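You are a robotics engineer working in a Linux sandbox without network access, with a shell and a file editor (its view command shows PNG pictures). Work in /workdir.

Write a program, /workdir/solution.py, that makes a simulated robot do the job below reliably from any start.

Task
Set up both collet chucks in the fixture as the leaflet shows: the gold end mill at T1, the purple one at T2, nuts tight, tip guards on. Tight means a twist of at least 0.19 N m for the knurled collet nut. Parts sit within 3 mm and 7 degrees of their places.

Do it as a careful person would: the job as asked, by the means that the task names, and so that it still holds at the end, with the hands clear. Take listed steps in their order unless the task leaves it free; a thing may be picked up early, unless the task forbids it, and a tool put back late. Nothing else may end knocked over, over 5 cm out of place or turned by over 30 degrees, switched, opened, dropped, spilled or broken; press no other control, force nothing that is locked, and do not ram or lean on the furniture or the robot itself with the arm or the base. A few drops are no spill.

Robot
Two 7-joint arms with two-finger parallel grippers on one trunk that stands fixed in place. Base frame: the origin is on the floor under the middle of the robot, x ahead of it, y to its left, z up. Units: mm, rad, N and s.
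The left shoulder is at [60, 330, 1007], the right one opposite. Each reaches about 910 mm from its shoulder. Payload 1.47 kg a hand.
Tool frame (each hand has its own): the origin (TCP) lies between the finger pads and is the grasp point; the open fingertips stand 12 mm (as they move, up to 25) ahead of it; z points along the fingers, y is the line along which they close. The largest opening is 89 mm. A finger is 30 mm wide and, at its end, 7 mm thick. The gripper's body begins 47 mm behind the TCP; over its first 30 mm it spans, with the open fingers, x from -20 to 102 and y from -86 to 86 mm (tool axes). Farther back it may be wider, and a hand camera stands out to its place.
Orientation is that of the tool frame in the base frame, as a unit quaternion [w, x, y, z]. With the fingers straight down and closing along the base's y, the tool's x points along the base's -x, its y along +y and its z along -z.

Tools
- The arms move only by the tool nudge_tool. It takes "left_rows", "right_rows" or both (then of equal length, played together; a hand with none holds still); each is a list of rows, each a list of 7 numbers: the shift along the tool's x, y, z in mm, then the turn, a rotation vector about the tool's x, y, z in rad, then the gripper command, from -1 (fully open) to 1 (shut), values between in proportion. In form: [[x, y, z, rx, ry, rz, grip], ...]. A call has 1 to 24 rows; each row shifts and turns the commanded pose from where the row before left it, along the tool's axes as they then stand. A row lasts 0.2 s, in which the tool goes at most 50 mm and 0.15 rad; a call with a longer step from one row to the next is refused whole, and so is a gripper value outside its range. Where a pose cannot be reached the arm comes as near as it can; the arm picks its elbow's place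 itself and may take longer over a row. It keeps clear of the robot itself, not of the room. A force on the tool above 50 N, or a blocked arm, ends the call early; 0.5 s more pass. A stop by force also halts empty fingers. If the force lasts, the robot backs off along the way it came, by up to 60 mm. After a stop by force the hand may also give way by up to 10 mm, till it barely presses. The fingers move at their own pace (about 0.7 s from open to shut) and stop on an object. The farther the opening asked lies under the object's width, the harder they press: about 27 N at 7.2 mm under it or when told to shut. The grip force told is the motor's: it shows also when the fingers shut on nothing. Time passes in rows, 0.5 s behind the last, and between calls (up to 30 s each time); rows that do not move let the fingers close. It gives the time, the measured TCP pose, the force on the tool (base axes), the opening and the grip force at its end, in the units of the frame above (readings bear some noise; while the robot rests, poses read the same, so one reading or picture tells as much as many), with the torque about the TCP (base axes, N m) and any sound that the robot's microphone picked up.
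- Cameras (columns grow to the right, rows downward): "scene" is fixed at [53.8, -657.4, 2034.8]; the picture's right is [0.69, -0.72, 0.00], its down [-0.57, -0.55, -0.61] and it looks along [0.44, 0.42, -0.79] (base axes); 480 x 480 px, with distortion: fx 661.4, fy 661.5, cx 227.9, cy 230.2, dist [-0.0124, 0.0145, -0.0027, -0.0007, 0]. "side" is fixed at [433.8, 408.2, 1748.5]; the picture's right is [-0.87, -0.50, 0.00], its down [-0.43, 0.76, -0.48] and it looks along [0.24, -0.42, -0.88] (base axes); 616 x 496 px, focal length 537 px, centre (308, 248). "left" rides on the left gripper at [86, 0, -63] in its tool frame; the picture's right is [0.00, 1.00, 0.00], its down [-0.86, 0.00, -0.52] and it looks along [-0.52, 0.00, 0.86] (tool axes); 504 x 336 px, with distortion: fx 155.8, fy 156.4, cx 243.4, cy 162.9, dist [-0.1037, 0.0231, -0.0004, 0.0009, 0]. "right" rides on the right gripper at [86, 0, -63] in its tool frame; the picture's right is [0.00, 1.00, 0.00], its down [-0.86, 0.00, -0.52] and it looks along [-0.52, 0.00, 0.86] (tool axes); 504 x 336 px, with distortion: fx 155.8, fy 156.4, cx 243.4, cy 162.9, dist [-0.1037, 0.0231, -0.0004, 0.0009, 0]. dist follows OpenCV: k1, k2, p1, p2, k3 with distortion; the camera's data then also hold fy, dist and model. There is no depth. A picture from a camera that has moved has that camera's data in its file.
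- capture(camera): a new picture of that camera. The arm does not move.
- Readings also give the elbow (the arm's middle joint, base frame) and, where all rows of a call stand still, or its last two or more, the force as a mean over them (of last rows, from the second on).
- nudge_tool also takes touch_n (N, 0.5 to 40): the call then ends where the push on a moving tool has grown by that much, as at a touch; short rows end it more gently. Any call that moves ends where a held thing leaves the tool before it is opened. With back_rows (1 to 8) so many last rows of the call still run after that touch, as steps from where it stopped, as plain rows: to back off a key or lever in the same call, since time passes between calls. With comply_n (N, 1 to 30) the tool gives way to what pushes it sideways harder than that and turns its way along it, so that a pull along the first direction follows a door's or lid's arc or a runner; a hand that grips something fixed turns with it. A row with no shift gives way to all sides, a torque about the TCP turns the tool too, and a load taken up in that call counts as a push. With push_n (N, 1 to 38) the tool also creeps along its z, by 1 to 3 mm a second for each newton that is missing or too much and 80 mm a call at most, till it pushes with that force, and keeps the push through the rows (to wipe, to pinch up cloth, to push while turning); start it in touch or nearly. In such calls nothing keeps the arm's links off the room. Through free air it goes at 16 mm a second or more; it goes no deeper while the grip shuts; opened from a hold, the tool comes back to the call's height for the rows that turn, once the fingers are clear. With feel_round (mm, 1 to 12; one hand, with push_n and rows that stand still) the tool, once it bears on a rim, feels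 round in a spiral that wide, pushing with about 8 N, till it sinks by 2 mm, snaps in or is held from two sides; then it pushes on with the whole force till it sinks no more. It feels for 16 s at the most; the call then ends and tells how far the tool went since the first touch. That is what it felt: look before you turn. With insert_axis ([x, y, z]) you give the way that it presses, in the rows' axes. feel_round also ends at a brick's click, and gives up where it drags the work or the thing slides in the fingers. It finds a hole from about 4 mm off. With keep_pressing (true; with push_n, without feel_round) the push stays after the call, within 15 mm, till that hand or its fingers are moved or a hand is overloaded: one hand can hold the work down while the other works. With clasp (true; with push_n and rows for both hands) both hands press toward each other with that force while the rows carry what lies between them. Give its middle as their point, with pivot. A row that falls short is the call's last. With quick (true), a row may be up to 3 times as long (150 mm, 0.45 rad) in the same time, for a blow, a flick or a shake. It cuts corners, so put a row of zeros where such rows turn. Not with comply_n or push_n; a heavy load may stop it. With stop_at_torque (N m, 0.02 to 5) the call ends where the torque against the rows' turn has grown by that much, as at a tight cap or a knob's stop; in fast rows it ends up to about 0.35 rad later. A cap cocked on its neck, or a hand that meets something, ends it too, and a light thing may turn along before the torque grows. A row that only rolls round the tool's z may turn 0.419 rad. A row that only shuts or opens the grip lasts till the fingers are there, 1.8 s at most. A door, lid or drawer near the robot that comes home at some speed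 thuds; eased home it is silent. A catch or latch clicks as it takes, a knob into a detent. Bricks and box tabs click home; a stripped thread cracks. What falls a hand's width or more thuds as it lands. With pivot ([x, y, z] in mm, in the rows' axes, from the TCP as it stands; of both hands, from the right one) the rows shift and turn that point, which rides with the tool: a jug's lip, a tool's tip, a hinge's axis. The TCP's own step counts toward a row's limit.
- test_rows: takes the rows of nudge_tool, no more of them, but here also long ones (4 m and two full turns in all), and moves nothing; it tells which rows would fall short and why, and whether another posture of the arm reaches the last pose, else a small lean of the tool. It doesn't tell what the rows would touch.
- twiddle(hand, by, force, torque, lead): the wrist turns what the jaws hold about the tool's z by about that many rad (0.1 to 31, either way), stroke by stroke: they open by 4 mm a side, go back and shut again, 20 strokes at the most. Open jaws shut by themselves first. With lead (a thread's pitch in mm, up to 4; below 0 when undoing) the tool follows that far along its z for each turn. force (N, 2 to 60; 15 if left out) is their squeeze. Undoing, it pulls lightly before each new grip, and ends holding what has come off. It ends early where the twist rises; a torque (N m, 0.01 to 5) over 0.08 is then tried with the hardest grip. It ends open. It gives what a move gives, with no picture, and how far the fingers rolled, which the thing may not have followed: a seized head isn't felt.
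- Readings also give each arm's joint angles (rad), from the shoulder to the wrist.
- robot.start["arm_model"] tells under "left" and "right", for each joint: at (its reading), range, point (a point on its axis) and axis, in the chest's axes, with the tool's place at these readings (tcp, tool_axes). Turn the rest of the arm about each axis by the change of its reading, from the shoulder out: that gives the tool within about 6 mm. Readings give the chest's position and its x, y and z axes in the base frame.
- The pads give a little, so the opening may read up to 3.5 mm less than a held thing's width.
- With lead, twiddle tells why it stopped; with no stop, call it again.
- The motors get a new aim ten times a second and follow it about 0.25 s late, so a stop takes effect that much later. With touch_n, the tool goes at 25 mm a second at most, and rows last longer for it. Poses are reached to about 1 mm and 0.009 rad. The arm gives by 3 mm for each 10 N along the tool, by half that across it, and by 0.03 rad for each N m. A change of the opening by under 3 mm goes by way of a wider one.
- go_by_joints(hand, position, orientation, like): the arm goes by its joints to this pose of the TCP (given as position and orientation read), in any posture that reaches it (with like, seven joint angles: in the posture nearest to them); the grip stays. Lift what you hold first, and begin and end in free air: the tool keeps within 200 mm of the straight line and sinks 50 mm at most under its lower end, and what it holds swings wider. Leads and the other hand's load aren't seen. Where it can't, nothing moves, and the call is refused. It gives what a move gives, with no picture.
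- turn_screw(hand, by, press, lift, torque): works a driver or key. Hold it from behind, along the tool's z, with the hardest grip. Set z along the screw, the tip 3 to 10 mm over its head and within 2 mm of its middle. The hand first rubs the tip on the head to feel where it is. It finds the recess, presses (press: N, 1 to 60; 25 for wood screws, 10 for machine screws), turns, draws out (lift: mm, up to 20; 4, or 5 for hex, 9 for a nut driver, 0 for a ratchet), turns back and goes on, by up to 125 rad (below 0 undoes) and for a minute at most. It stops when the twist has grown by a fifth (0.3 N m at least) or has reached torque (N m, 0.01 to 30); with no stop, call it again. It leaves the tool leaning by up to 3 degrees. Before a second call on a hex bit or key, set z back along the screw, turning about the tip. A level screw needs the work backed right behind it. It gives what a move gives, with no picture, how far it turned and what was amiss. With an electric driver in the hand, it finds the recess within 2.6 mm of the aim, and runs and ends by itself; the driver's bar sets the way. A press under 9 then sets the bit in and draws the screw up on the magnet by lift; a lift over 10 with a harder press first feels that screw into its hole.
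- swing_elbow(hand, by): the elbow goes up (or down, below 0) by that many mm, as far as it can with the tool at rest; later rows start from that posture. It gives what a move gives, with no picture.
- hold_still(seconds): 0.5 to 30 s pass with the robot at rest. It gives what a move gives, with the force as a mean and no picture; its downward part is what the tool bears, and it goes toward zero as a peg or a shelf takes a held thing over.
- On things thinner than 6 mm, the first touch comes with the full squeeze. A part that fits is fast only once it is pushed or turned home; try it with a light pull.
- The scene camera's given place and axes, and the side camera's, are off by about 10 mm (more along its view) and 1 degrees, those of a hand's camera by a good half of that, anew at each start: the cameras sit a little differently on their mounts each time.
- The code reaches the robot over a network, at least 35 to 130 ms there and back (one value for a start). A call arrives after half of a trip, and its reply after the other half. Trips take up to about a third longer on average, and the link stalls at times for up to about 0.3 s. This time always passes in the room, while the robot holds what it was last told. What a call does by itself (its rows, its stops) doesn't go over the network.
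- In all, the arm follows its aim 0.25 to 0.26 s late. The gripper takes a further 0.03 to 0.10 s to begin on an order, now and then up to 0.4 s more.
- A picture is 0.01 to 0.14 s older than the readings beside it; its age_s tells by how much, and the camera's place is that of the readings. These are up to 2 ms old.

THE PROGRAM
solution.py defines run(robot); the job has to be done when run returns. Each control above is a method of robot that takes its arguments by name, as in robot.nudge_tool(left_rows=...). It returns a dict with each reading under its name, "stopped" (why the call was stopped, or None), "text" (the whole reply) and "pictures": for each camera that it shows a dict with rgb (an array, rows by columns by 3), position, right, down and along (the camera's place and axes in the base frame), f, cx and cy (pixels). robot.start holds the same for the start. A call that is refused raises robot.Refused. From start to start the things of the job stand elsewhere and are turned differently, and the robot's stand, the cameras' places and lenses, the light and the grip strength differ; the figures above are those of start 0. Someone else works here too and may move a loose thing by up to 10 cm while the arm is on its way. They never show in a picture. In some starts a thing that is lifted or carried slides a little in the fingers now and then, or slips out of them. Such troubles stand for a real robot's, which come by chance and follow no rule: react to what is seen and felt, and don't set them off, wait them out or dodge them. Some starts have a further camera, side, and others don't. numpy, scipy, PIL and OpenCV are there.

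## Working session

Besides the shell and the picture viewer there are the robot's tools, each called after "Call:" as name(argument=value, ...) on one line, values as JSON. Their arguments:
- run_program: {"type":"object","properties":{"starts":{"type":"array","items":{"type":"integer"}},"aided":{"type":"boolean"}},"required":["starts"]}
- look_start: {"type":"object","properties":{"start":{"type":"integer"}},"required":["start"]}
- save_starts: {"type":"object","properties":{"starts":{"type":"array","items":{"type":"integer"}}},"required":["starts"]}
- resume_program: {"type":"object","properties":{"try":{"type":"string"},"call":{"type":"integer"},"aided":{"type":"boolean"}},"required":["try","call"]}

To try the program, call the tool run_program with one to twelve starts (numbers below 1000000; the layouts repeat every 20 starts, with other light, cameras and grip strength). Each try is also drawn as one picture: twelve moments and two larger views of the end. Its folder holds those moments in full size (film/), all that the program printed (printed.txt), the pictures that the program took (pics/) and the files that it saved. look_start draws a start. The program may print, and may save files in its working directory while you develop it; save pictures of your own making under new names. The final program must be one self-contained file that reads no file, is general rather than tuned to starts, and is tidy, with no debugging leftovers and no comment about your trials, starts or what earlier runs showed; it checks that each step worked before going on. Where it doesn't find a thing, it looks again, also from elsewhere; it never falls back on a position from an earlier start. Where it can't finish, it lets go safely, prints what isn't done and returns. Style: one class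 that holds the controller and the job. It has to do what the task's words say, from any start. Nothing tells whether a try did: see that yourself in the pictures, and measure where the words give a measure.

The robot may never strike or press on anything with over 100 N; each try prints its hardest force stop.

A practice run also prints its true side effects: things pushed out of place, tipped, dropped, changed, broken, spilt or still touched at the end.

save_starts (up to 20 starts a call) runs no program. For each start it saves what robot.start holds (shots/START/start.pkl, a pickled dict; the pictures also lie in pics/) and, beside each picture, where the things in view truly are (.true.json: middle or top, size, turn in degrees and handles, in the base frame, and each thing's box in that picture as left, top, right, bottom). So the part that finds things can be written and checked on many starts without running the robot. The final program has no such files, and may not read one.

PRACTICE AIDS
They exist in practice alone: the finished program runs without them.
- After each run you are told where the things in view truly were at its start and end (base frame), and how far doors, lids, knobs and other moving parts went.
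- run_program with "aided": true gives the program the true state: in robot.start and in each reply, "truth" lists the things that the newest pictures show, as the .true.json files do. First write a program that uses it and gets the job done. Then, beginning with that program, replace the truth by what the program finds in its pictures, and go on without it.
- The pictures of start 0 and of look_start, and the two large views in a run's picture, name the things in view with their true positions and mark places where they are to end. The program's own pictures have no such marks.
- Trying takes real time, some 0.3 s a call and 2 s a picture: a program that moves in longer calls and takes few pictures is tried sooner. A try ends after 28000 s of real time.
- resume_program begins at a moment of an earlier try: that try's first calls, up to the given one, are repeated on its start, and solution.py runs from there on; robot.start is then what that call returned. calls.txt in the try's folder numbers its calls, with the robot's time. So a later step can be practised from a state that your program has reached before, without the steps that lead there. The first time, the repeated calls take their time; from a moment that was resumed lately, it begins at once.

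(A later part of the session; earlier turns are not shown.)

```bash
cd /workdir && sed -n 1,420p sol.py
```

```text
"""Sets up the two collet chucks in their fixture, in the order of the leaflet.

The hand cameras are calibrated on the fixture's socket rims, and things are found by fitting coloured
models to the pictures. Each part is lowered by touch and then looked at from two sides. Lengths are in
mm and angles in degrees; a pose is a 4 x 4 matrix, and a thing's pose is that of its foot.
"""
import itertools
from types import SimpleNamespace as Record

import cv2
import numpy as np
from scipy.optimize import least_squares
from scipy.spatial.transform import Rotation

UP = np.array([0.0, 0.0, 1.0])
OPEN = 89.0
PAD = 10.0
FINGER_HALF_WIDTH = 15.0
CAMERA = np.array([86.0, 0.0, -63.0])
LONGEST_STRETCH = 638.0
SOCKET_SPACING = 120.0
TABLE_GREEN = np.array([100.0, 135.0, 115.0])
COLOURS = ('yellow', 'blue', 'gold', 'purple', 'yellow ring', 'blue ring', 'steel', 'hole', 'dark', 'white', 'bright', 'paper', 'seen')
X, Y, Z, ROLL, PITCH, YAW = range(6)


def frame(position=(0, 0, 0), rotation=np.eye(3)):
    pose = np.eye(4)
    pose[:3, :3], pose[:3, 3] = rotation, position
    return pose


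def spin(degrees, lean=0.0):
    """A turn about z, after which z leans towards the new x."""
    return frame(rotation=Rotation.from_euler('ZY', [degrees, lean], degrees=True).as_matrix())


def lift(height):
    return frame(height * UP)


def apply(pose, points):
    return points @ pose[:3, :3].T + pose[:3, 3]


def wrap(degrees):
    return (degrees + 180) % 360 - 180


def heading(vector):
    return np.degrees(np.arctan2(vector[1], vector[0]))


def step_between(a, b):
    """Shift and rotation vector from pose a to pose b, in the axes of a."""
    step = np.linalg.inv(a) @ b
    return np.r_[step[:3, 3], Rotation.from_matrix(step[:3, :3]).as_rotvec()]


def stepped(pose, step):
    return pose @ frame(step[:3], Rotation.from_rotvec(step[3:]).as_matrix())


def line(start, end, stride, turn=0.14):
    """Poses along the straight way from start to end, at most a stride and a turn (rad) apart."""
    shift, rotation = end[:3, 3] - start[:3, 3], step_between(start, end)[3:]
    count = int(max(1, np.ceil(np.linalg.norm(shift) / stride), np.ceil(np.linalg.norm(rotation) / turn)))
    return [frame(shift * part) @ stepped(start, np.r_[0, 0, 0, rotation * part]) for part in np.arange(1, count + 1) / count]


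def arc(start, centre, degrees, stride, sink=0.0):
    """Poses that swing the start round the upright through a centre, sinking on the way."""
    count = int(np.ceil(abs(degrees) / stride))
    return [frame(centre - UP * sink * part) @ spin(degrees * part) @ frame(-centre) @ start
            for part in np.arange(1, count + 1) / count]


def tool_at(point, azimuth, tilt):
    """Tool pose with the pads at a point; the fingers point down, tilted towards the azimuth."""
    return frame(point) @ spin(azimuth, -tilt) @ np.diag([1, -1, -1, 1]) @ lift(-PAD)


def azimuth_of(tool):
    return heading(tool[:3, 1]) + 90


def soft(value, edge, width):
    return np.clip((value - edge) / width + 0.5, 0, 1)


def hull_of(mask):
    """The convex hull of a mask without its specks, as a mask."""
    hull = np.zeros(mask.shape, np.uint8)
    points = cv2.findNonZero(cv2.erode(mask.astype(np.uint8), np.ones((5, 5), np.uint8)))
    return hull if points is None else cv2.fillConvexPoly(hull, cv2.convexHull(points), 1)


def ring(radius, height, angles=np.arange(20) * np.pi / 10):
    return np.c_[radius * np.cos(angles), radius * np.sin(angles), np.full(len(angles), height, float)]


def box(x, y, z):
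    return np.array(list(itertools.product(x, y, z)), float)


def cone(low, high, low_radius, high_radius, colour, x=0.0):
    return np.vstack([ring(low_radius, low), ring(high_radius, high)]) + (x, 0, 0), colour, 0


def disc(height, radius, facing, colour='hole', x=0.0):
    return ring(radius, height) + (x, 0, 0), colour, facing


def solid(*pieces):
    """A shape of convex pieces, each with its points, its colour and the way along z that it faces, if any."""
    ends = np.cumsum([0] + [len(points) for points, _, _ in pieces])
    return Record(points=np.vstack([points for points, _, _ in pieces]),
                  levels=np.array([points[:, 2].mean() for points, _, _ in pieces]),
                  pieces=[(slice(a, b), COLOURS.index(colour) + 1, facing)
                          for a, b, (_, colour, facing) in zip(ends, ends[1:], pieces)])


def lies(pose):
    return abs(pose[2, 2]) < 0.7


def part_kind(name, body, crown, **figures):
    """Describes a part by its pieces, of which the crown still shows when it is fitted, and by these figures:

    width, grip: the fingers' opening on it and the pads' height over its foot; side_width, side_grip: the same when it lies.
    spare_grips: other places along it where it can be taken, but only to be moved.
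    lean, bed: its tilt and the height of its middle when it lies. seat: its foot's height over the socket's rim when fitted.
    entry, entered: the heights over the seat where it meets its mate and where it is surely in or on it.
    proof: how well the crown must match a picture to show that it is fitted.
    """
    figures = {'side_width': figures['width'], 'spare_grips': (), 'lean': 90, 'bed': figures['radius'], **figures}
    return Record(name=name, shape=solid(*body, *crown), crown=solid(*crown), **figures)


def collet(colour, bore):
    return part_kind(colour + ' collet',
                     [disc(0, bore, -1), cone(0, 14, 11.7, 12.3, 'steel'), cone(14, 18, 12.4, 12.4, colour + ' ring'),
                      cone(18, 27, 12.4, 12.7, 'steel')],
                     [cone(27, 33, 12.7, 12.9, 'steel'), cone(33, 36, 10, 9, colour + ' ring'), disc(36, bore, 1)],
                     height=36, radius=13, bed=12.5, width=25.5, grip=36, side_grip=34, spare_grips=(18, 3),
                     seat=26, entry=26, entered=18, proof=0.42)


def end_mill(coating, height, radius):
    return part_kind(coating + ' end mill', [cone(0, height - 24.5, radius, radius, 'steel')],
                     [cone(height - 24.5, height, radius - 0.4, radius - 0.4, coating)],
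                     height=height, radius=radius, width=2 * radius, grip=height - 2, side_grip=height - 14,
                     spare_grips=(height / 2, 14), seat=26, entry=36, entered=24, proof=0.45)


def guard(colour, radius, seat):
    return part_kind(colour + ' tip guard', [disc(0, radius - 3, -1)], [cone(0, 25, radius, radius, colour)],
                     height=25, radius=radius, width=2 * radius, grip=27, side_grip=18, spare_grips=(6,),
                     seat=seat, entry=22, entered=15, proof=0.66)


CHUCK = part_kind('chuck', [cone(0, 15, 5.5, 4, 'dark'), cone(15, 66, 9, 16, 'steel'), cone(66, 84, 25, 25, 'dark'),
                            cone(84, 104, 17.5, 17.5, 'steel')], [cone(104, 118, 17, 17, 'bright'), disc(118, 13.9, 1, 'steel')],
                  height=118, radius=25, lean=73, bed=22, width=34, grip=108, side_width=49, side_grip=85,
                  seat=-66, entry=74, entered=20, proof=0.65)
NUT = part_kind('nut', [disc(0, 17.5, -1, 'steel')], [cone(0, 16, 22.5, 22.5, 'dark'), cone(16, 22, 22.5, 17.5, 'dark'), disc(22, 11, 1)],
                height=22, radius=22.5, width=44, grip=21, side_grip=12, seat=46, entry=48, entered=5, proof=0.58)
COLLETS = collet('yellow', 5.3), collet('blue', 6.3)
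MILLS = end_mill('gold', 66, 5), end_mill('purple', 73, 6)
GUARDS = guard('yellow', 8.5, 70), guard('blue', 9.5, 77)
PARTS = (CHUCK, CHUCK, NUT, NUT, *COLLETS, *MILLS, *GUARDS)
NUT_PITCH, NUT_TURNS, NUT_TWIST, LEAST_TWIST = 1.5, 3, 0.32, 0.24

# Blocks are the obstacles that a furnishing makes: x, y, half length, half width, rounding, top.
FIXTURE = Record(
    name='fixture', height=84, blocks=[(0, 0, 110, 45, 0, 15), (-60, 0, 0, 0, 33, 84), (60, 0, 0, 0, 33, 84)],
    shape=solid((box((-110, 110), (-45, 45), (0, 14)), 'blue ring', 0), *[
        piece for x in (-60, 60) for piece in (cone(14, 83, 32, 32, 'blue ring', x), cone(83, 84, 32, 32, 'white', x),
                                               disc(84, 17.6, 1, 'steel', x))]))
LABEL = solid(cone(25, 50, 32, 32, 'yellow'))
LEAFLET = Record(
    name='leaflet', colour='white', height=100, holds=(), places=(),
    blocks=[(0, y / 2, 210, 95 - y / 2, 0, min(2 * y + 30, 265)) for y in range(0, 135, 15)],
    shape=solid(*[(np.array([(x + end, y, z) for end in (0, 70) for y, z in ((-95, 0), (39, 265), (95, 0))], float), 'paper', 0)
                  for x in range(-210, 210, 70)]))
CHUCK_STAND = Record(
    name='chuck stand', colour='dark', height=74, holds=(CHUCK,), places=((-45, 0, 8), (45, 0, 8)),
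    blocks=[(0, 0, 85, 38, 0, 74)], shape=solid((box((-85, 85), (-38, 38), (0, 74)), 'dark', 0)))
MILL_STAND = Record(
    name='end mill stand', colour='white', height=30, holds=MILLS, places=((-28, 0, 6), (28, 0, 6)),
    blocks=[(0, 0, 55, 25, 0, 30)], shape=solid((box((-55, 55), (-25, 25), (0, 30)), 'white', 0)))


class Setback(Exception):
    """A step did not work."""


class ChuckSetter:
    def __init__(self, robot):
        self.robot = robot
        self.state = robot.start
        self.arms = [Record(name=name, side=side, opening=OPEN, parked=False, mount=np.zeros(6), balance=np.ones(3), fixture=None,
                            shoulder=np.add(robot.start['chest position'], robot.start['arm_model'][name]['point'][0]))
                     for name, side in (('left', 1), ('right', -1))]
        self.furniture = []
        self.loose = []
        self.fitted = []
        self.load = None

    # ------------------------------------------------------------------ motion

    def reading(self, name):
        return np.array(self.state[self.arm.name + '_' + name])

    def pose(self):
        w, x, y, z = self.reading('orientation')
        return frame(self.reading('position'), Rotation.from_quat([x, y, z, w]).as_matrix())

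    def gap(self):
        return float(self.reading('finger_gap'))

    def rows(self, poses):
        grip = 1 - 2 * self.arm.opening / OPEN
        return [[*map(float, step_between(a, b)), grip] for a, b in zip([self.arm.aim, *poses], poses)]

    def play(self, poses, trust=0.4, **options):
        """Runs through the poses and keeps track of the commanded one. Returns why it stopped, if it did."""
        rows, self.arm.parked = self.rows(poses), False
        for first in range(0, len(rows), 24):
            self.state = self.robot.nudge_tool(**{self.arm.name + '_rows': rows[first:first + 24]}, **options)
            if self.state['stopped']:
                self.arm.aim = self.pose()
                return self.state['stopped']
        self.arm.aim = stepped(poses[-1], trust * step_between(poses[-1], self.pose()))
        return None

    def path(self, waypoints, stride):
        poses = [pose for start, end in zip([self.arm.aim, *waypoints], waypoints) for pose in line(start, end, stride)]
        return poses + poses[-1:]

    def go(self, *waypoints, stride=40.0, trust=0.6, **options):
        """A move that nothing should stop. A small miss at its end is made good once."""
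        for tolerated in (20, 0):
            stopped = self.play(self.path(waypoints, stride), trust, **options)
            miss = np.linalg.norm(step_between(waypoints[-1], self.pose()) * (1, 1, 1, 100, 100, 100))
            if miss < 6 and not stopped:
                return
            self.arm.aim, waypoints = self.pose(), waypoints[-1:]
            if stopped or miss > tolerated:
                raise Setback(stopped or 'the arm fell short')

    def touch(self, end, force, stride=2.5):
        """Creeps towards a pose until the hand meets that force."""
        stopped = self.play(line(self.arm.aim, end, stride), trust=0, touch_n=force)
        self.check_load()
        return stopped

    def set_opening(self, opening):
        self.arm.opening = float(min(opening, OPEN))
        self.play([self.arm.aim], trust=0)

    def home_pose(self):
        return tool_at(self.arm.shoulder + (400, 0, -10), 0, 20)

    def go_by_joints(self, pose, wrist=0.9):
        """Goes to a pose in the plain posture: elbow up, camera on the far side of the hand, the wrist bent by about so much."""
        x, y, z, w = map(float, Rotation.from_matrix(pose[:3, :3]).as_quat())
        like = [-self.arm.side * float(np.radians(self.bearing(pose[:3, 3]))), 0, 0, 2.3, 0, wrist, 0]
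        self.state = self.robot.go_by_joints(hand=self.arm.name, position=pose[:3, 3].tolist(), orientation=[w, x, y, z], like=like)
        self.arm.aim, self.arm.parked = self.pose(), False

    def go_home(self):
        self.go_by_joints(self.home_pose())
        self.arm.parked = True

    def park(self):
        if not self.arm.parked:
            self.bend_wrist(self.home_pose())
            self.play(self.path(self.route(self.home_pose()), 45))
            self.go_home()

    def use(self, arm):
        """Makes an arm the working one, in an untwisted posture and with the other out of its way."""
        joints = self.reading('joint angles')
        if arm is not self.arm or abs(joints[2]) > 0.9 or abs(joints[4]) > 1.4:
            self.park()
        self.arm = arm

    def use_nearest(self, point):
        self.use(min(self.arms, key=lambda arm: np.linalg.norm(point - arm.shoulder)))

    def in_reach(self, waypoints):
        return 'fall short' not in self.robot.test_rows(**{self.arm.name + '_rows': self.rows(waypoints)})['text']

    # --------------------------------------------------------------- clearance

    @property
    def table(self):
        return self.arm.fixture[2, 3]

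    @staticmethod
    def finger_geometry(gap):
        """How far ahead of the TCP the fingertips are at an opening, and the y and z of the outer knuckles."""
        return (np.interp(gap, [0, 45, 70, OPEN], [25, 23, 18, 12]),
                np.interp(gap, [0, 50, OPEN], [55, 75, 86]), np.interp(gap, [0, 50, OPEN], [-43, -55, -73]))

    def hand_points(self, gap):
        """Points on the outline of the gripper, its camera and the wrist, in the tool frame."""
        tip, knuckle_y, knuckle_z = self.finger_geometry(gap)
        fingers = [(x, side * (gap / 2 + y), tip - back) for side in (-1, 1) for x in (-15, -7.5, 0, 7.5, 15)
                   for y, back in ((0, 0), (7, 0), (7, 8), (13, 15), (13, 28), (14, 42), (22, 55))]
        links = [(x, side * (knuckle_y - inward), knuckle_z + z) for side in (-1, 1) for x in (-10, 10)
                 for inward, z in ((0, 0), (12, 12), (15, -15))]
        body = [(x * half, y, z) for z, half in ((-47, 22), (-70, 28), (-100, 33), (-145, 38))
                for x in (-1, 0, 1) for y in (-52, -26, 0, 26, 52)]
        camera = [(x, y, z) for y in (-14, 0, 14)
                  for x, z in ((95, -57), (108, -76), (73, -72), (84, -64), (88, -95), (55, -100))]
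        wrist = [ring(48, z, np.arange(12) * np.pi / 6) for z in (-165, -200, -240, -280)]
        return np.vstack([fingers, links, body, camera, *wrist, box([-56], (-18, 0, 18), (-70, -95, -120)),
                          box([-125], (-45, 0, 45), (-210, -250, -290))])

    def outline(self):
        """Points on the hand as it is now and on what it holds."""
        points = [self.hand_points(self.gap())]
        if self.load:
            kind = self.load.kind
            points += [apply(self.load.hold, ring(kind.radius, z)[::2]) for z in np.linspace(0, kind.height, 4)]
        return np.vstack(points)

    def obstacles(self, without=None):
        """All that stands on the table, as columns: x, y, heading, half length, half width, rounding, top."""
        columns = [(*apply(thing.pose, np.array([x, y, 0]))[:2], heading(thing.pose[:3, 0]), *size, self.table + top)
                   for thing in self.furniture for x, y, *size, top in thing.kind.blocks]
        for part in self.loose + self.fitted:
            if part is not without and part is not self.load:
                axis, half, radius = part.pose[:3, 2], part.kind.height / 2, part.kind.radius
                centre, level = part.pose[:3, 3] + axis * half, np.hypot(*axis[:2])
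                columns.append((*centre[:2], heading(axis), level * half, 0, radius, centre[2] + abs(axis[2]) * half + level * radius))
        return np.array(columns)

    @staticmethod
    def clearance(points, columns):
        x, y, angle, length, width, rounding, top = columns.T[:, :, None]
        cos, sin = np.cos(np.radians(angle)), np.sin(np.radians(angle))
        dx, dy = points[:, 0] - x, points[:, 1] - y
        along, across = np.abs(dx * cos + dy * sin) - length, np.abs(dy * cos - dx * sin) - width
        beside = np.hypot(np.maximum(along, 0), np.maximum(across, 0)) + np.minimum(np.maximum(along, across), 0) - rounding
        above = points[:, 2] - top
        return np.where((beside > 0) & (above > 0), np.hypot(beside, above), np.maximum(beside, above)).min()

    def headroom(self, poses, points, margin=18.0):
        """How far the poses have to be raised for the points to clear the table and all that is on it."""
        swept, columns = np.vstack([apply(pose, points) for pose in poses]), self.obstacles()
        rise = max(self.table + margin - swept[:, 2].min(), 0)
        while self.clearance(swept + rise * UP, columns) < margin:
            rise += 6
        return rise

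    def raised(self, pose, gap=OPEN):
        return lift(self.headroom([pose], self.hand_points(gap))) @ pose

    def route(self, end):
        """Waypoints that lead up, across at the lowest height that clears everything, and down."""
        start = self.arm.aim
        level = max(start[2, 3], end[2, 3])
        corners = [lift(level - pose[2, 3]) @ pose for pose in (start, end)]
        rise = self.headroom([corners[0], *line(*corners, 12.0, 0.1)], self.outline())
        return [lift(rise) @ corner for corner, base in zip(corners, (start, end)) if level + rise > base[2, 3] + 0.5] + [end]

    def points_ahead(self, pose):
        return (spin(self.bearing(pose[:3, 3]))[:3, 0] @ pose[:3, 2]) > np.sin(np.radians(50))

    def bend_wrist(self, end):
        """Changes between fingers that point down and ahead, if the end needs it. Rows would twist the wrist as it straightens."""
        ahead = [pose for pose in (self.arm.aim, end) if self.points_ahead(pose)]
        if len(ahead) == 1:
            azimuth = self.bearing(ahead[0][:3, 3])
            point = np.r_[apply(ahead[0], -110 * UP)[:2], self.table + 225]
            stages = [(tool_at(point, azimuth, 22), 0.4), (tool_at(point, azimuth, 70), -0.9)]
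            (first, _), second = stages if ahead[0] is end else stages[::-1]
            self.go(*self.route(first), stride=30)
            self.go_by_joints(*second)

    def travel(self, end):
        self.bend_wrist(end)
        self.go(*self.route(end), stride=30 if self.load else 45, trust=0.7)
        self.check_load()

    # ------------------------------------------------------------------ vision

    def look(self):
        """A picture from the working hand's camera, with its colours balanced on the green table."""
        arm = self.arm
        picture = self.robot.capture(camera=arm.name)['pictures'][arm.name]
        rgb = picture['rgb'].astype(np.float32)
        green = (rgb[..., 1] > 1.12 * rgb[..., 0]) & (rgb[..., 1] > 1.02 * rgb[..., 2]) & (rgb[..., 1] > 40)
        if green.sum() > 3000:
            arm.balance = TABLE_GREEN / np.median(rgb[green], axis=0)
        u, _, vt = np.linalg.svd(np.array([picture['right'], picture['down'], picture['along']], float).T)
        view = Record(arm=arm, camera=frame(picture['position'], u @ vt), dist=np.array(picture.get('dist', np.zeros(5)), float),
                      matrix=np.array([[picture['f'], 0, picture['cx']], [0, picture.get('fy', picture['f']), picture['cy']], [0, 0, 1]]),
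                      rgb=cv2.GaussianBlur(rgb * arm.balance.astype(np.float32), (0, 0), 0.5))
        self.mark_hand(view)
        self.read_colours(view)
        return view

    @staticmethod
    def project(view, points, mount=None):
        """The pixels at which points show. Beyond the picture's corners the lens model is carried on in a straight line."""
        camera = stepped(view.camera, view.arm.mount if mount is None else mount)
        local = (points - camera[:3, 3]) @ camera[:3, :3]
        flat = local[:, :2] / np.maximum(local[:, 2:], 1.0)
        beyond = np.maximum(np.linalg.norm(flat, axis=1, keepdims=True) / 2, 1)
        x, y = (flat / beyond).T
        k1, k2, p1, p2, k3 = view.dist
        r2 = x * x + y * y
        radial = 1 + r2 * (k1 + r2 * (k2 + r2 * k3))
        bent = np.c_[x * radial + 2 * p1 * x * y + p2 * (r2 + 2 * x * x), y * radial + p1 * (r2 + 2 * y * y) + 2 * p2 * x * y]
        return bent * np.minimum(beyond, 6) * view.matrix.diagonal()[:2] + view.matrix[:2, 2]
```

```bash
cd /workdir && sed -n 420,840p sol.py
```

```text
        return bent * np.minimum(beyond, 6) * view.matrix.diagonal()[:2] + view.matrix[:2, 2]

    @staticmethod
    def on_level(view, pixels, height):
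        """Where the rays through the pixels meet a level."""
        camera = stepped(view.camera, view.arm.mount)
        flat = cv2.undistortPointsIter(np.array(pixels, float).reshape(-1, 1, 2), view.matrix, view.dist, None, None,
                                       (cv2.TERM_CRITERIA_COUNT, 30, 0)).reshape(-1, 2)
        rays = np.c_[flat, np.ones(len(flat))] @ camera[:3, :3].T
        return camera[:3, 3] + rays * ((height - camera[2, 3]) / np.minimum(rays[:, 2:], -1e-3))

    def mark_hand(self, view):
        """Marks where the hand leaves the picture open."""
        inner = self.gap() / 2
        tip, knuckle_y, knuckle_z = self.finger_geometry(self.gap())
        finger = [box((-15, 15), (inner, inner + 7), (tip, tip - 16)), box((-15, 15), (inner, inner + 13), (tip - 15, tip - 45)),
                  np.vstack([box((-14, 14), (inner, inner + 20), (tip - 42, tip - 65)),
                             box((-12, 12), (knuckle_y, inner), (knuckle_z, -75))])]
        hidden = np.zeros(view.rgb.shape[:2], np.uint8)
        for points in [box((-22, 24), (-54, 54), (-46, -52))] + [piece * (1, side, 1) for piece in finger for side in (-1, 1)]:
            cv2.fillConvexPoly(hidden, cv2.convexHull(self.project(view, apply(self.pose(), points)).round().astype(np.int32)), 1)
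        view.open = 1.0 - cv2.dilate(hidden, np.ones((3, 3), np.uint8)).astype(np.float32)

    @staticmethod
    def read_colours(view):
        """Notes how much each pixel looks like a thing and like each colour, and where the bench is."""
        r, g, b = cv2.split(view.rgb)
        total = r + g + b + 30
        green, warm, light = (2 * g - r - b) / total, (r - b) / total, (r + g + b) / 350
        thing = 1 - soft(green, 0.085, 0.07) * soft(-warm, -0.04, 0.08) * soft(warm, -0.12, 0.06) * soft(light, 0.4, 0.2)
        purple = soft(0.5 * warm - green, 0.03, 0.08)
        yellow, blue = soft(warm, 0.11, 0.16), soft(-warm - 0.5 * green, 0.12, 0.16) * (1 - purple)
        plain = thing * (1 - yellow) * (1 - blue) * (1 - purple)
        likeness = {
            'yellow': 2 * yellow - 1, 'blue': 2 * blue - 1,
            'gold': 0.3 * thing + 1.3 * yellow - 0.35, 'purple': 0.3 * thing + 1.3 * purple - 0.35,
            'yellow ring': 0.6 * thing + 1.2 * soft(warm, 0.1, 0.18) - 0.8,
            'blue ring': 0.6 * thing + 1.2 * soft(-warm - 0.5 * green, 0.06, 0.14) * (1 - purple) - 0.8,
            'steel': 0.3 * thing + 0.6 * plain - 0.3, 'hole': 1.2 * soft(-light, -0.75, 0.5) - 0.6,
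            'dark': 2 * plain * soft(-light, -1.05, 0.5) - 1, 'white': 2 * plain * soft(light, 0.8, 0.5) - 1,
            'bright': plain * (0.3 + 1.4 * soft(light, 0.75, 0.4)) - 0.7,
            'paper': thing * (1 + soft(light, 0.8, 0.5)) - 1, 'seen': np.ones_like(thing)}
        view.thing, view.bench, view.shade = thing, hull_of(thing < 0.3) * view.open, np.log(total / 3)
        view.likeness = np.dstack([likeness[colour] for colour in COLOURS])

    def paint(self, view, shape, pose, canvas, corner=(0, 0), zoom=1.0):
        """Draws a shape at a pose, each piece with the number of its colour, the far ones first."""
        eye = (view.camera[:3, 3] - pose[:3, 3]) @ pose[:3, 2]
        pixels = ((self.project(view, apply(pose, shape.points)) - corner + 0.5) * zoom * 16 - 8).astype(np.int32)
        for k in np.argsort(-np.abs(shape.levels - eye)):
            rows, colour, facing = shape.pieces[k]
            if facing * (eye - shape.levels[k]) >= 0:
                cv2.fillConvexPoly(canvas, cv2.convexHull(pixels[rows]), colour, cv2.LINE_8, 4)
        return canvas

    def unexplained(self, view, known):
        """The part of the bench in a picture that no known thing covers."""
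        covered = np.zeros(view.bench.shape, np.uint8)
        for thing in known:
            self.paint(view, thing.kind.shape, thing.pose, covered)
        return view.bench * (covered == 0)

    def matcher(self, views, shape, pose, slack, known=None):
        """A function that tells how well the shape fits the pictures at poses near this one: score and area seen.

        With a list of known things, only the bench between them counts.
        """
        windows = []
        for view in views:
            pixels = self.project(view, (apply(pose, shape.points[::3])[:, None] + box(*[(-slack, slack)] * 3)).reshape(-1, 3))
            low, high = np.clip([pixels.min(0) - 2, pixels.max(0) + 3], 0, view.open.shape[::-1]).astype(int)
            if min(high - low) > 4:
                zoom, crop = max(1, min(4, int(150 / max(high - low)))), np.s_[low[1]:high[1], low[0]:high[0]]
                counts = view.open if known is None else self.unexplained(view, known)
                maps = [cv2.resize(plane * counts[crop] / zoom ** 2, None, fx=zoom, fy=zoom)
                        for plane in np.moveaxis(view.likeness[crop], 2, 0)]
                windows.append((view, low, zoom, np.array([0 * maps[0], *maps])))

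        def match(trial):
            score = area = 0.0
            for view, corner, zoom, maps in windows:
                colours = self.paint(view, shape, trial, np.zeros(maps.shape[1:], np.uint8), corner, zoom).ravel()
                inside, flat = np.flatnonzero(colours), maps.reshape(len(maps), -1)
                score += flat[colours[inside], inside].sum()
                area += flat[-1, inside].sum()
            return score, area
        return match

    @staticmethod
    def climb(measure, shape, pose, free, first, last):
        """Moves a shape along the free axes, in strides from first to last, as long as a measure of its pose grows."""
        middle = shape.points.mean(0)
        lever = np.linalg.norm(shape.points - middle, axis=1).max()
        best, stride = measure(pose), first
        while stride >= last:
            improved = False
            for axis in free:
                for step in np.outer((stride, -stride), np.eye(6)[axis]):
                    centre = apply(pose, middle)
                    trial = stepped(frame(centre), step / (1, 1, 1, lever, lever, lever)) @ frame(-centre) @ pose
                    value = measure(trial)
                    if value > best:
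                        pose, best, improved = trial, value, True
                        break
            stride /= 1 if improved else 2
        return pose

    def fit_shape(self, views, shape, pose, free, first=4.0, last=0.2, known=None):
        """The pose near this one at which the shape's colours fit the pictures best."""
        match = self.matcher(views, shape, pose, 3 * first, known)
        pose = self.climb(lambda trial: match(trial)[0], shape, pose, free, first, last)
        score, area = match(pose)
        return Record(pose=pose, score=score, area=area, quality=score / (area + 5))

    def outline_contrast(self, views, shape, pose):
        """How clearly a convex shape is darker than its surroundings all along its outline, from -1 to 1."""
        contrasts = []
        for view in views:
            corners = cv2.convexHull(self.project(view, apply(pose, shape.points)).astype(np.float32))[:, 0]
            sides = np.roll(corners, -1, axis=0) - corners
            lengths = np.linalg.norm(sides, axis=1) + 1e-6
            outward = 1.2 * np.c_[sides[:, 1], -sides[:, 0]] / lengths[:, None]
            pixels = corners + sides * np.float32([1 / 6, 1 / 2, 5 / 6])[:, None, None]
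            outside, inside = [cv2.remap(view.shade, np.float32(pixels + way * outward), None, cv2.INTER_LINEAR) for way in (1, -1)]
            contrasts.append(np.average(np.clip((outside - inside) / 0.6, -1, 1).mean(0), weights=lengths))
        return np.mean(contrasts)

    def shades(self, view, points, shifts):
        """The picture's shade at the points, in one row for each shift of them."""
        pixels = self.project(view, (points + shifts[:, None]).reshape(-1, 3)).astype(np.float32).reshape(len(shifts), -1, 2)
        return cv2.remap(view.shade, pixels, None, cv2.INTER_LINEAR)

    def hole_contrast(self, views, shape, pose, shifts):
        """For each shift of the pose, how clearly the shape's holes are darker than their rims, from -1 to 1."""
        contrasts = []
        for view, (rows, _, facing) in itertools.product(views, shape.pieces):
            circle = apply(pose, shape.points[rows])
            centre = circle.mean(0)
            if facing * (view.camera[:3, 3] - centre) @ pose[:3, 2] > 0:
                outward = 1.2 * (circle - centre) / np.linalg.norm(circle[0] - centre)
                rim, hole = self.shades(view, circle + outward, shifts), self.shades(view, circle - outward, shifts)
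                contrasts.append(np.clip((rim - hole) / 0.15, -1, 1).mean(1))
        return np.mean(contrasts, axis=0) if contrasts else np.zeros(len(shifts))

    def openness(self, views, kind, pose):
        """Above 0 where the upper end of a part is shaded unevenly like a bore, below 0 where it is flat, 0 where it is not seen."""
        face = apply(pose, np.vstack([ring(kind.radius * share, kind.height) for share in (0.2, 0.45, 0.65)]))
        shifts, evidence = box(*[np.arange(-2, 2.1, 0.5)] * 3), 0.0
        for view in views:
            sight = view.camera[:3, 3] - face.mean(0)
            if sight @ pose[:3, 2] > 0.25 * np.linalg.norm(sight):
                evidence += self.shades(view, face, shifts).std(1).min() - 0.11
        return evidence

    def spots(self, view, colour, height, known, least):
        """Where the three largest unexplained patches of a colour lie, if they are at that height."""
        mask = (view.likeness[..., COLOURS.index(colour)] > 0) & (self.unexplained(view, known) > 0)
        _, _, stats, centres = cv2.connectedComponentsWithStats(
            cv2.erode(mask.astype(np.uint8), np.ones((2, 2), np.uint8)), connectivity=4)
        order = [k for k in 1 + np.argsort(-stats[1:, cv2.CC_STAT_AREA])[:3] if stats[k, cv2.CC_STAT_AREA] >= least]
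        return self.on_level(view, centres[order], height) if order else np.zeros((0, 3))

    # ------------------------------------------------------------- calibration

    def find_fixture(self, views):
        """The fixture's rough pose, from its blue plate as the two cameras see it."""
        sight_lines = [[(view.camera[:3, 3], point) for point in self.spots(view, 'blue', 0, (), 30)] for view in views]
        found = []
        for (eye_a, a), (eye_b, b) in itertools.product(*sight_lines):
            (s, t), *_ = np.linalg.lstsq(np.c_[a - eye_a, eye_b - b], eye_b - eye_a, rcond=None)
            point = eye_a + s * (a - eye_a)
            if np.linalg.norm(point - eye_b - t * (b - eye_b)) < 40 and s > 0.1:
                found += [self.fit_shape(views, FIXTURE.shape, frame(point - 20 * UP) @ spin(angle), (X, Y, Z, YAW), 16, 0.5, ())
                          for angle in (0, 45, 90, 135)]
        best = max(found, key=lambda sighting: sighting.score, default=None)
        return best.pose if best and best.quality > 0.2 else None

    @staticmethod
    def rims(fixture):
        """Points on the inner and outer rims of both sockets, clear of the keys, with their tangents."""
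        angles = np.radians(np.r_[np.arange(32, 149, 4), np.arange(212, 329, 4)])
        points = [ring(radius, FIXTURE.height, angles) + (side * SOCKET_SPACING / 2, 0, 0)
                  for side in (1, -1) for radius in (32.2, 17.6)]
        tangents = [ring(way, 0, angles + np.pi / 2) for way in (-1, 1, -1, 1)]
        return apply(fixture, np.vstack(points)), np.vstack(tangents) @ fixture[:3, :3].T

    def edges(self, view, points, tangents, window):
        """The strongest bright-to-dark edge across each point: its pixel, the normal there, and whether it is usable."""
        pixels = self.project(view, points)
        along = self.project(view, points + 0.1 * tangents) - pixels
        normals = np.c_[along[:, 1], -along[:, 0]] / (np.linalg.norm(along, axis=1)[:, None] + 1e-9)
        offsets = np.arange(-window - 0.5, window + 0.51, 0.25)
        samples = (pixels[:, None] + normals[:, None] * offsets[:, None]).astype(np.float32)
        profile = cv2.remap(view.rgb, samples, None, cv2.INTER_CUBIC)
        change, offsets = profile[:, 4:] - profile[:, :-4], offsets[2:-2]
        contrast = np.linalg.norm(change, axis=2) * (change[..., 0] < 0)
        best = np.argmax(contrast * np.exp(-(offsets / window) ** 2 / 3), axis=1)
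        near = np.abs(offsets - offsets[best][:, None]) < 0.8
        weights = near * np.maximum(contrast - 0.7 * contrast[np.arange(len(best)), best][:, None], 0) + 1e-9
        found = pixels + normals * ((weights @ offsets) / weights.sum(1))[:, None]
        usable = cv2.remap(view.open, pixels[None].astype(np.float32), None, cv2.INTER_LINEAR)[0] > 0.9
        return found, normals, usable & (contrast.max(1) > 8)

    def fit_rims(self, views, level_known=False):
        """Fits the fixture's pose and the camera's true seat on the hand to the socket rims. Returns the share that fits."""
        arm = self.arm
        for window in (9, 7, 5, 4, 3, 2, 2, 1.5, 1.5):
            found = [self.edges(view, *self.rims(arm.fixture), window) for view in views]

            def misses(values):
                points = self.rims(arm.fixture @ frame(values[:3]) @ spin(values[3]))[0]
                pixels = np.concatenate([((self.project(view, points[ok], values[4:]) - edge[ok]) * normals[ok]).sum(1)
                                         for view, (edge, normals, ok) in zip(views, found)])
                damped = np.sign(pixels) * np.sqrt(np.log1p((pixels / max(0.3, window / 5)) ** 2))
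                return np.r_[damped, values[4:7] / 3, values[7:] / 0.005, values[2] * 100 * level_known]

            result = least_squares(misses, np.r_[np.zeros(4), arm.mount], x_scale='jac', max_nfev=12)
            arm.fixture, arm.mount = arm.fixture @ frame(result.x[:3]) @ spin(result.x[3]), result.x[4:]
        return np.mean(np.abs(result.fun) < 1)

    def feel_level(self):
        """Corrects the fixture's height by touching the nearer socket's rim with the shut fingertips."""
        socket = min((self.socket(station)[:3, 3] for station in (0, 1)), key=lambda point: np.linalg.norm(point - self.arm.shoulder))
        azimuth = heading(self.arm.fixture[:3, 1] * np.sign(self.arm.fixture[0, 1]))
        edge = np.array([-FINGER_HALF_WIDTH, 0, self.finger_geometry(0)[0]])
        pose = tool_at(socket, azimuth, 26)
        pose = frame(socket + spin(azimuth)[:3, 0] * -25 - apply(pose, edge)) @ pose
        self.set_opening(0)
        self.travel(lift(35) @ pose)
        self.go(lift(20) @ pose, stride=6)
        if not self.touch(lift(-28) @ pose, 3, stride=1):
            raise Setback('the socket could not be felt')
        self.arm.fixture = lift(apply(self.pose(), edge)[2] - socket[2]) @ self.arm.fixture
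        self.withdraw()

    def calibrate(self):
        """Measures the fixture from several sides, and turns its frame so that x points to T1 with its yellow label."""
        arm, views = self.arm, []
        for height in (180, 200):
            rim = arm.fixture[:3, 3] + FIXTURE.height * UP
            for turn, back, aside in ((-50, 25, 0), (-15, 30, 90), (0, 130, 0), (20, 30, -90), (55, 25, 0)):
                self.travel(self.viewpoint(rim, (-back, -arm.side * aside, height), 31, arm.side * turn))
                views.append(self.look())
            arm.fixture = self.fit_shape(views, FIXTURE.shape, arm.fixture, (X, Y, Z, YAW), 8, 0.5).pose
            if self.fit_rims(views) > 0.5:
                break
        else:
            raise Setback('the sockets could not be measured')
        self.feel_level()
        self.fit_rims(views, level_known=True)
        feet = [lift(-FIXTURE.height) @ self.socket(station) for station in (0, 1)]
        yellow = [sum(self.matcher(views, LABEL, foot, 0)(foot)) for foot in feet]
        if yellow[1] > yellow[0]:
            arm.fixture = arm.fixture @ spin(180)

    def get_bearings(self):
        for self.arm in self.arms:
            self.go_home()
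        for shift in ((0, 0, 0), (60, -100, 30), (0, 60, 80)):
            views = []
            for self.arm in self.arms:
                self.go(frame(np.multiply(shift, (1, self.arm.side, 1))) @ self.home_pose())
                views.append(self.look())
                self.go_home()
            fixture = self.find_fixture(views)
            if fixture is not None:
                break
        else:
            raise Setback('the fixture was not found')
        for arm in self.arms:
            arm.fixture = fixture
        self.furniture = [Record(kind=FIXTURE, pose=fixture)]
        for arm in self.arms[::-1]:
            self.use(arm)
            self.calibrate()
        self.furniture[0].pose = self.arm.fixture

    # ------------------------------------------------------------------ survey

    def bearing(self, point, arm=None):
        return heading(point - (arm or self.arm).shoulder)

    def viewpoint(self, point, offset, tilt, turn=0.0):
        """A tool pose whose camera is at an offset from a point: ahead, to the left and up, as the hand faces."""
        azimuth = self.bearing(point) + turn
        pose = tool_at(point, azimuth, tilt)
        pose[:3, 3] = point + spin(azimuth)[:3, :3] @ offset - pose[:3, :3] @ CAMERA
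        return self.raised(pose)

    def survey(self, turn=0.0):
        """Looks over the whole bench with both hands, and finds the stands and the loose parts anew."""
        views = []
        for arm in sorted(self.arms, key=lambda arm: arm is not self.arm):
            self.use(arm)
            for back, aside in ((40, 90), (120, 260)):
                self.travel(self.viewpoint(arm.fixture[:3, 3] + (-back, arm.side * aside, 0), (0, 0, 320), 26, turn))
                views.append(self.look())
        self.take_stock(views)

    def take_stock(self, views):
        """Finds the furnishings and the parts in them, then explains what is left over, trying first the places known so far."""
        earlier = [part for part in self.loose if part.support == 'table']
        del self.furniture[1:]
        self.loose = [part for part in self.loose if part.support == 'station']
        for kind in (LEAFLET, CHUCK_STAND, MILL_STAND):
            self.find_furnishing(views, kind)
        sightings = [self.in_stand(views, kind, stand.pose @ frame(place))
                     for stand in self.furniture[1:] for place in stand.kind.places for kind in stand.kind.holds]
        self.accept([sighting for sighting in sightings if self.convincing(sighting, 0.45)])
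        while self.missing():
            known, kinds = self.known(), {kind.name: kind for kind in self.missing()}.values()
            guesses = [(kind, point, 3.0 if kind is CHUCK else 1.0) for point in self.leftovers(views) for kind in kinds]
            guesses += [(part.kind, self.middle(part), 1.6) for part in earlier if part.kind in kinds]
            sightings = [self.on_table(self.best_views(views, point, known), kind, point, known) for kind, point, _ in guesses]
            for sighting, (_, _, odds) in zip(sightings, guesses):
                sighting.score *= odds
            if not self.accept(sightings):
                break

    def known(self, without=None):
        return [thing for thing in self.furniture + self.loose + self.fitted if thing is not without]

    def missing(self):
        kinds = list(PARTS)
        for part in self.loose + self.fitted:
            kinds.remove(part.kind)
        return kinds

    def find_furnishing(self, views, kind):
        known = self.known()
        points = [point for view in views for point in self.spots(view, kind.colour, self.table + kind.height / 2, known, 150)]
        points = [point for k, point in enumerate(points) if all(np.linalg.norm(point - other) > 40 for other in points[:k])]
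        found = [self.fit_shape(views, kind.shape, frame(point - UP * kind.height / 2) @ spin(angle), (X, Y, YAW), 16, 4, known)
                 for point in points for angle in ((-135, -90, -45) if kind is LEAFLET else (0, 45, 90, 135))]
        best = max(found, key=lambda sighting: sighting.score, default=None)
        if best and best.quality > 0.3:
            self.furniture.append(Record(kind=kind, pose=self.fit_shape(views, kind.shape, best.pose, (X, Y, YAW), 2, 0.25, known).pose))

    def leftovers(self, views):
        """Places on the table where the views agree on something that is not known yet."""
        xs, ys = np.arange(-300, 240, 3.0), np.arange(-600, 600, 3.0)
        grid = box(xs, ys, [0]) + self.arm.fixture[:3, 3]

        def votes(masks, height):
            pixels = [self.project(view, grid + height * UP).astype(np.float32).reshape(len(xs), len(ys), 2) for view in views]
            return sum(cv2.remap(mask, where, None, cv2.INTER_LINEAR) for mask, where in zip(masks, pixels))

        clear = [cv2.erode(self.unexplained(view, self.known()), np.ones((3, 3), np.uint8)) for view in views]
        weight = 0
        for height in (58, 33, 18, 5):
            seen, filled = votes(clear, height), votes([mask * view.thing for mask, view in zip(clear, views)], height)
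            weight = np.maximum(weight, filled * (filled > 0.7 * seen) * (seen > (0.9 if height < 10 else 1.9)))
        table = cv2.erode(hull_of(votes([view.bench * (1 - view.thing) for view in views], 0) > 0.7), np.ones((7, 7), np.uint8))
        count, labels = cv2.connectedComponents(cv2.morphologyEx(table * (weight > 0), cv2.MORPH_OPEN, np.ones((2, 2), np.uint8)))
        patches = sorted((weight.ravel() * (labels.ravel() == k) for k in range(1, count)), key=np.sum, reverse=True)
        points, columns = [np.average(grid, 0, patch) + 5 * UP for patch in patches if patch.sum() > 8], self.obstacles()
        return [point for point in points if self.clearance(point[None], columns) > 3][:14]

    def best_views(self, views, point, known=()):
        """The two nearest views in which a point is not hidden."""
        def rank(view):
            pixel = self.project(view, point[None])[None].astype(np.float32)
            hidden = cv2.remap(self.unexplained(view, known), pixel, None, cv2.INTER_LINEAR)[0, 0] < 0.5
            return hidden, np.linalg.norm(view.camera[:3, 3] - point)
        return sorted(views, key=rank)[:2]

    def in_stand(self, views, kind, pose):
        found = self.fit_shape(self.best_views(views, apply(pose, UP * kind.height)), kind.crown, pose, (X, Y), 2)
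        return Record(kind=kind, support='stand', **vars(found))

    def on_table(self, views, kind, point, known):
        """The best fit of a kind of part near a point on the table: lying or standing on an end that can bear it."""
        spot = frame((*point[:2], self.table))
        lying = [self.lying_at(spot @ spin(angle) @ frame((along * kind.height, 0, 0)), kind, 0)
                 for angle in range(0, 360, 20) for along in (-0.15, 0, 0.15)]
        lying.sort(key=self.matcher(views, kind.shape, lying[0], 0.7 * kind.height, known), reverse=True)
        opposite = next(pose for pose in lying if pose[:3, 2] @ lying[0][:3, 2] < 0)
        starts = [(pose, (X, Y, YAW), 0.96) for pose in (lying[0], opposite)]
        if kind is not CHUCK:
            starts.append((spot, (X, Y), 1.05))
        if kind.height < 4 * kind.radius:
            starts.append((self.flipped(spot, kind), (X, Y), 1.0))
        fits = [(self.fit_shape(views, self.telling_shape(kind, pose), pose, free, max(4, kind.height / 15), 0.5, known), odds)
                for pose, free, odds in starts]
        return Record(kind=kind, support='table', **vars(max(fits, key=lambda fit: fit[0].score * fit[1])[0]))

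    @staticmethod
    def telling_shape(kind, pose):
        """What to look for of a part on the table. An upright shank mirrors the table, and hardly shows."""
        return kind.crown if kind in MILLS and not lies(pose) else kind.shape

    @staticmethod
    def lying_at(spot, kind, azimuth):
        return spot @ lift(kind.bed) @ spin(azimuth, kind.lean) @ lift(-kind.height / 2)

    @staticmethod
    def flipped(pose, kind):
        return pose @ lift(kind.height) @ spin(0, 180)

    def accept(self, sightings):
        """Takes the best sightings as the parts that are missing, one for each place. Returns whether there were any."""
        before = len(self.loose)
        for sighting in sorted(sightings, key=lambda sighting: -sighting.score):
            apart = all(np.linalg.norm((self.middle(sighting) - self.middle(part))[:2]) > self.spread(sighting) + self.spread(part)
                        for part in self.loose[before:])
            if apart and sighting.kind in self.missing() and self.convincing(sighting):
                self.loose.append(sighting)
        return len(self.loose) > before

    @staticmethod
    def middle(part):
        return apply(part.pose, UP * part.kind.height / 2)

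    @staticmethod
    def spread(part):
        """How far a part reaches from its middle, seen from above."""
        return max(part.kind.radius, lies(part.pose) * part.kind.height / 2)

    @staticmethod
    def convincing(sighting, quality=0.13):
        return sighting.area > 20 and sighting.quality > quality
```

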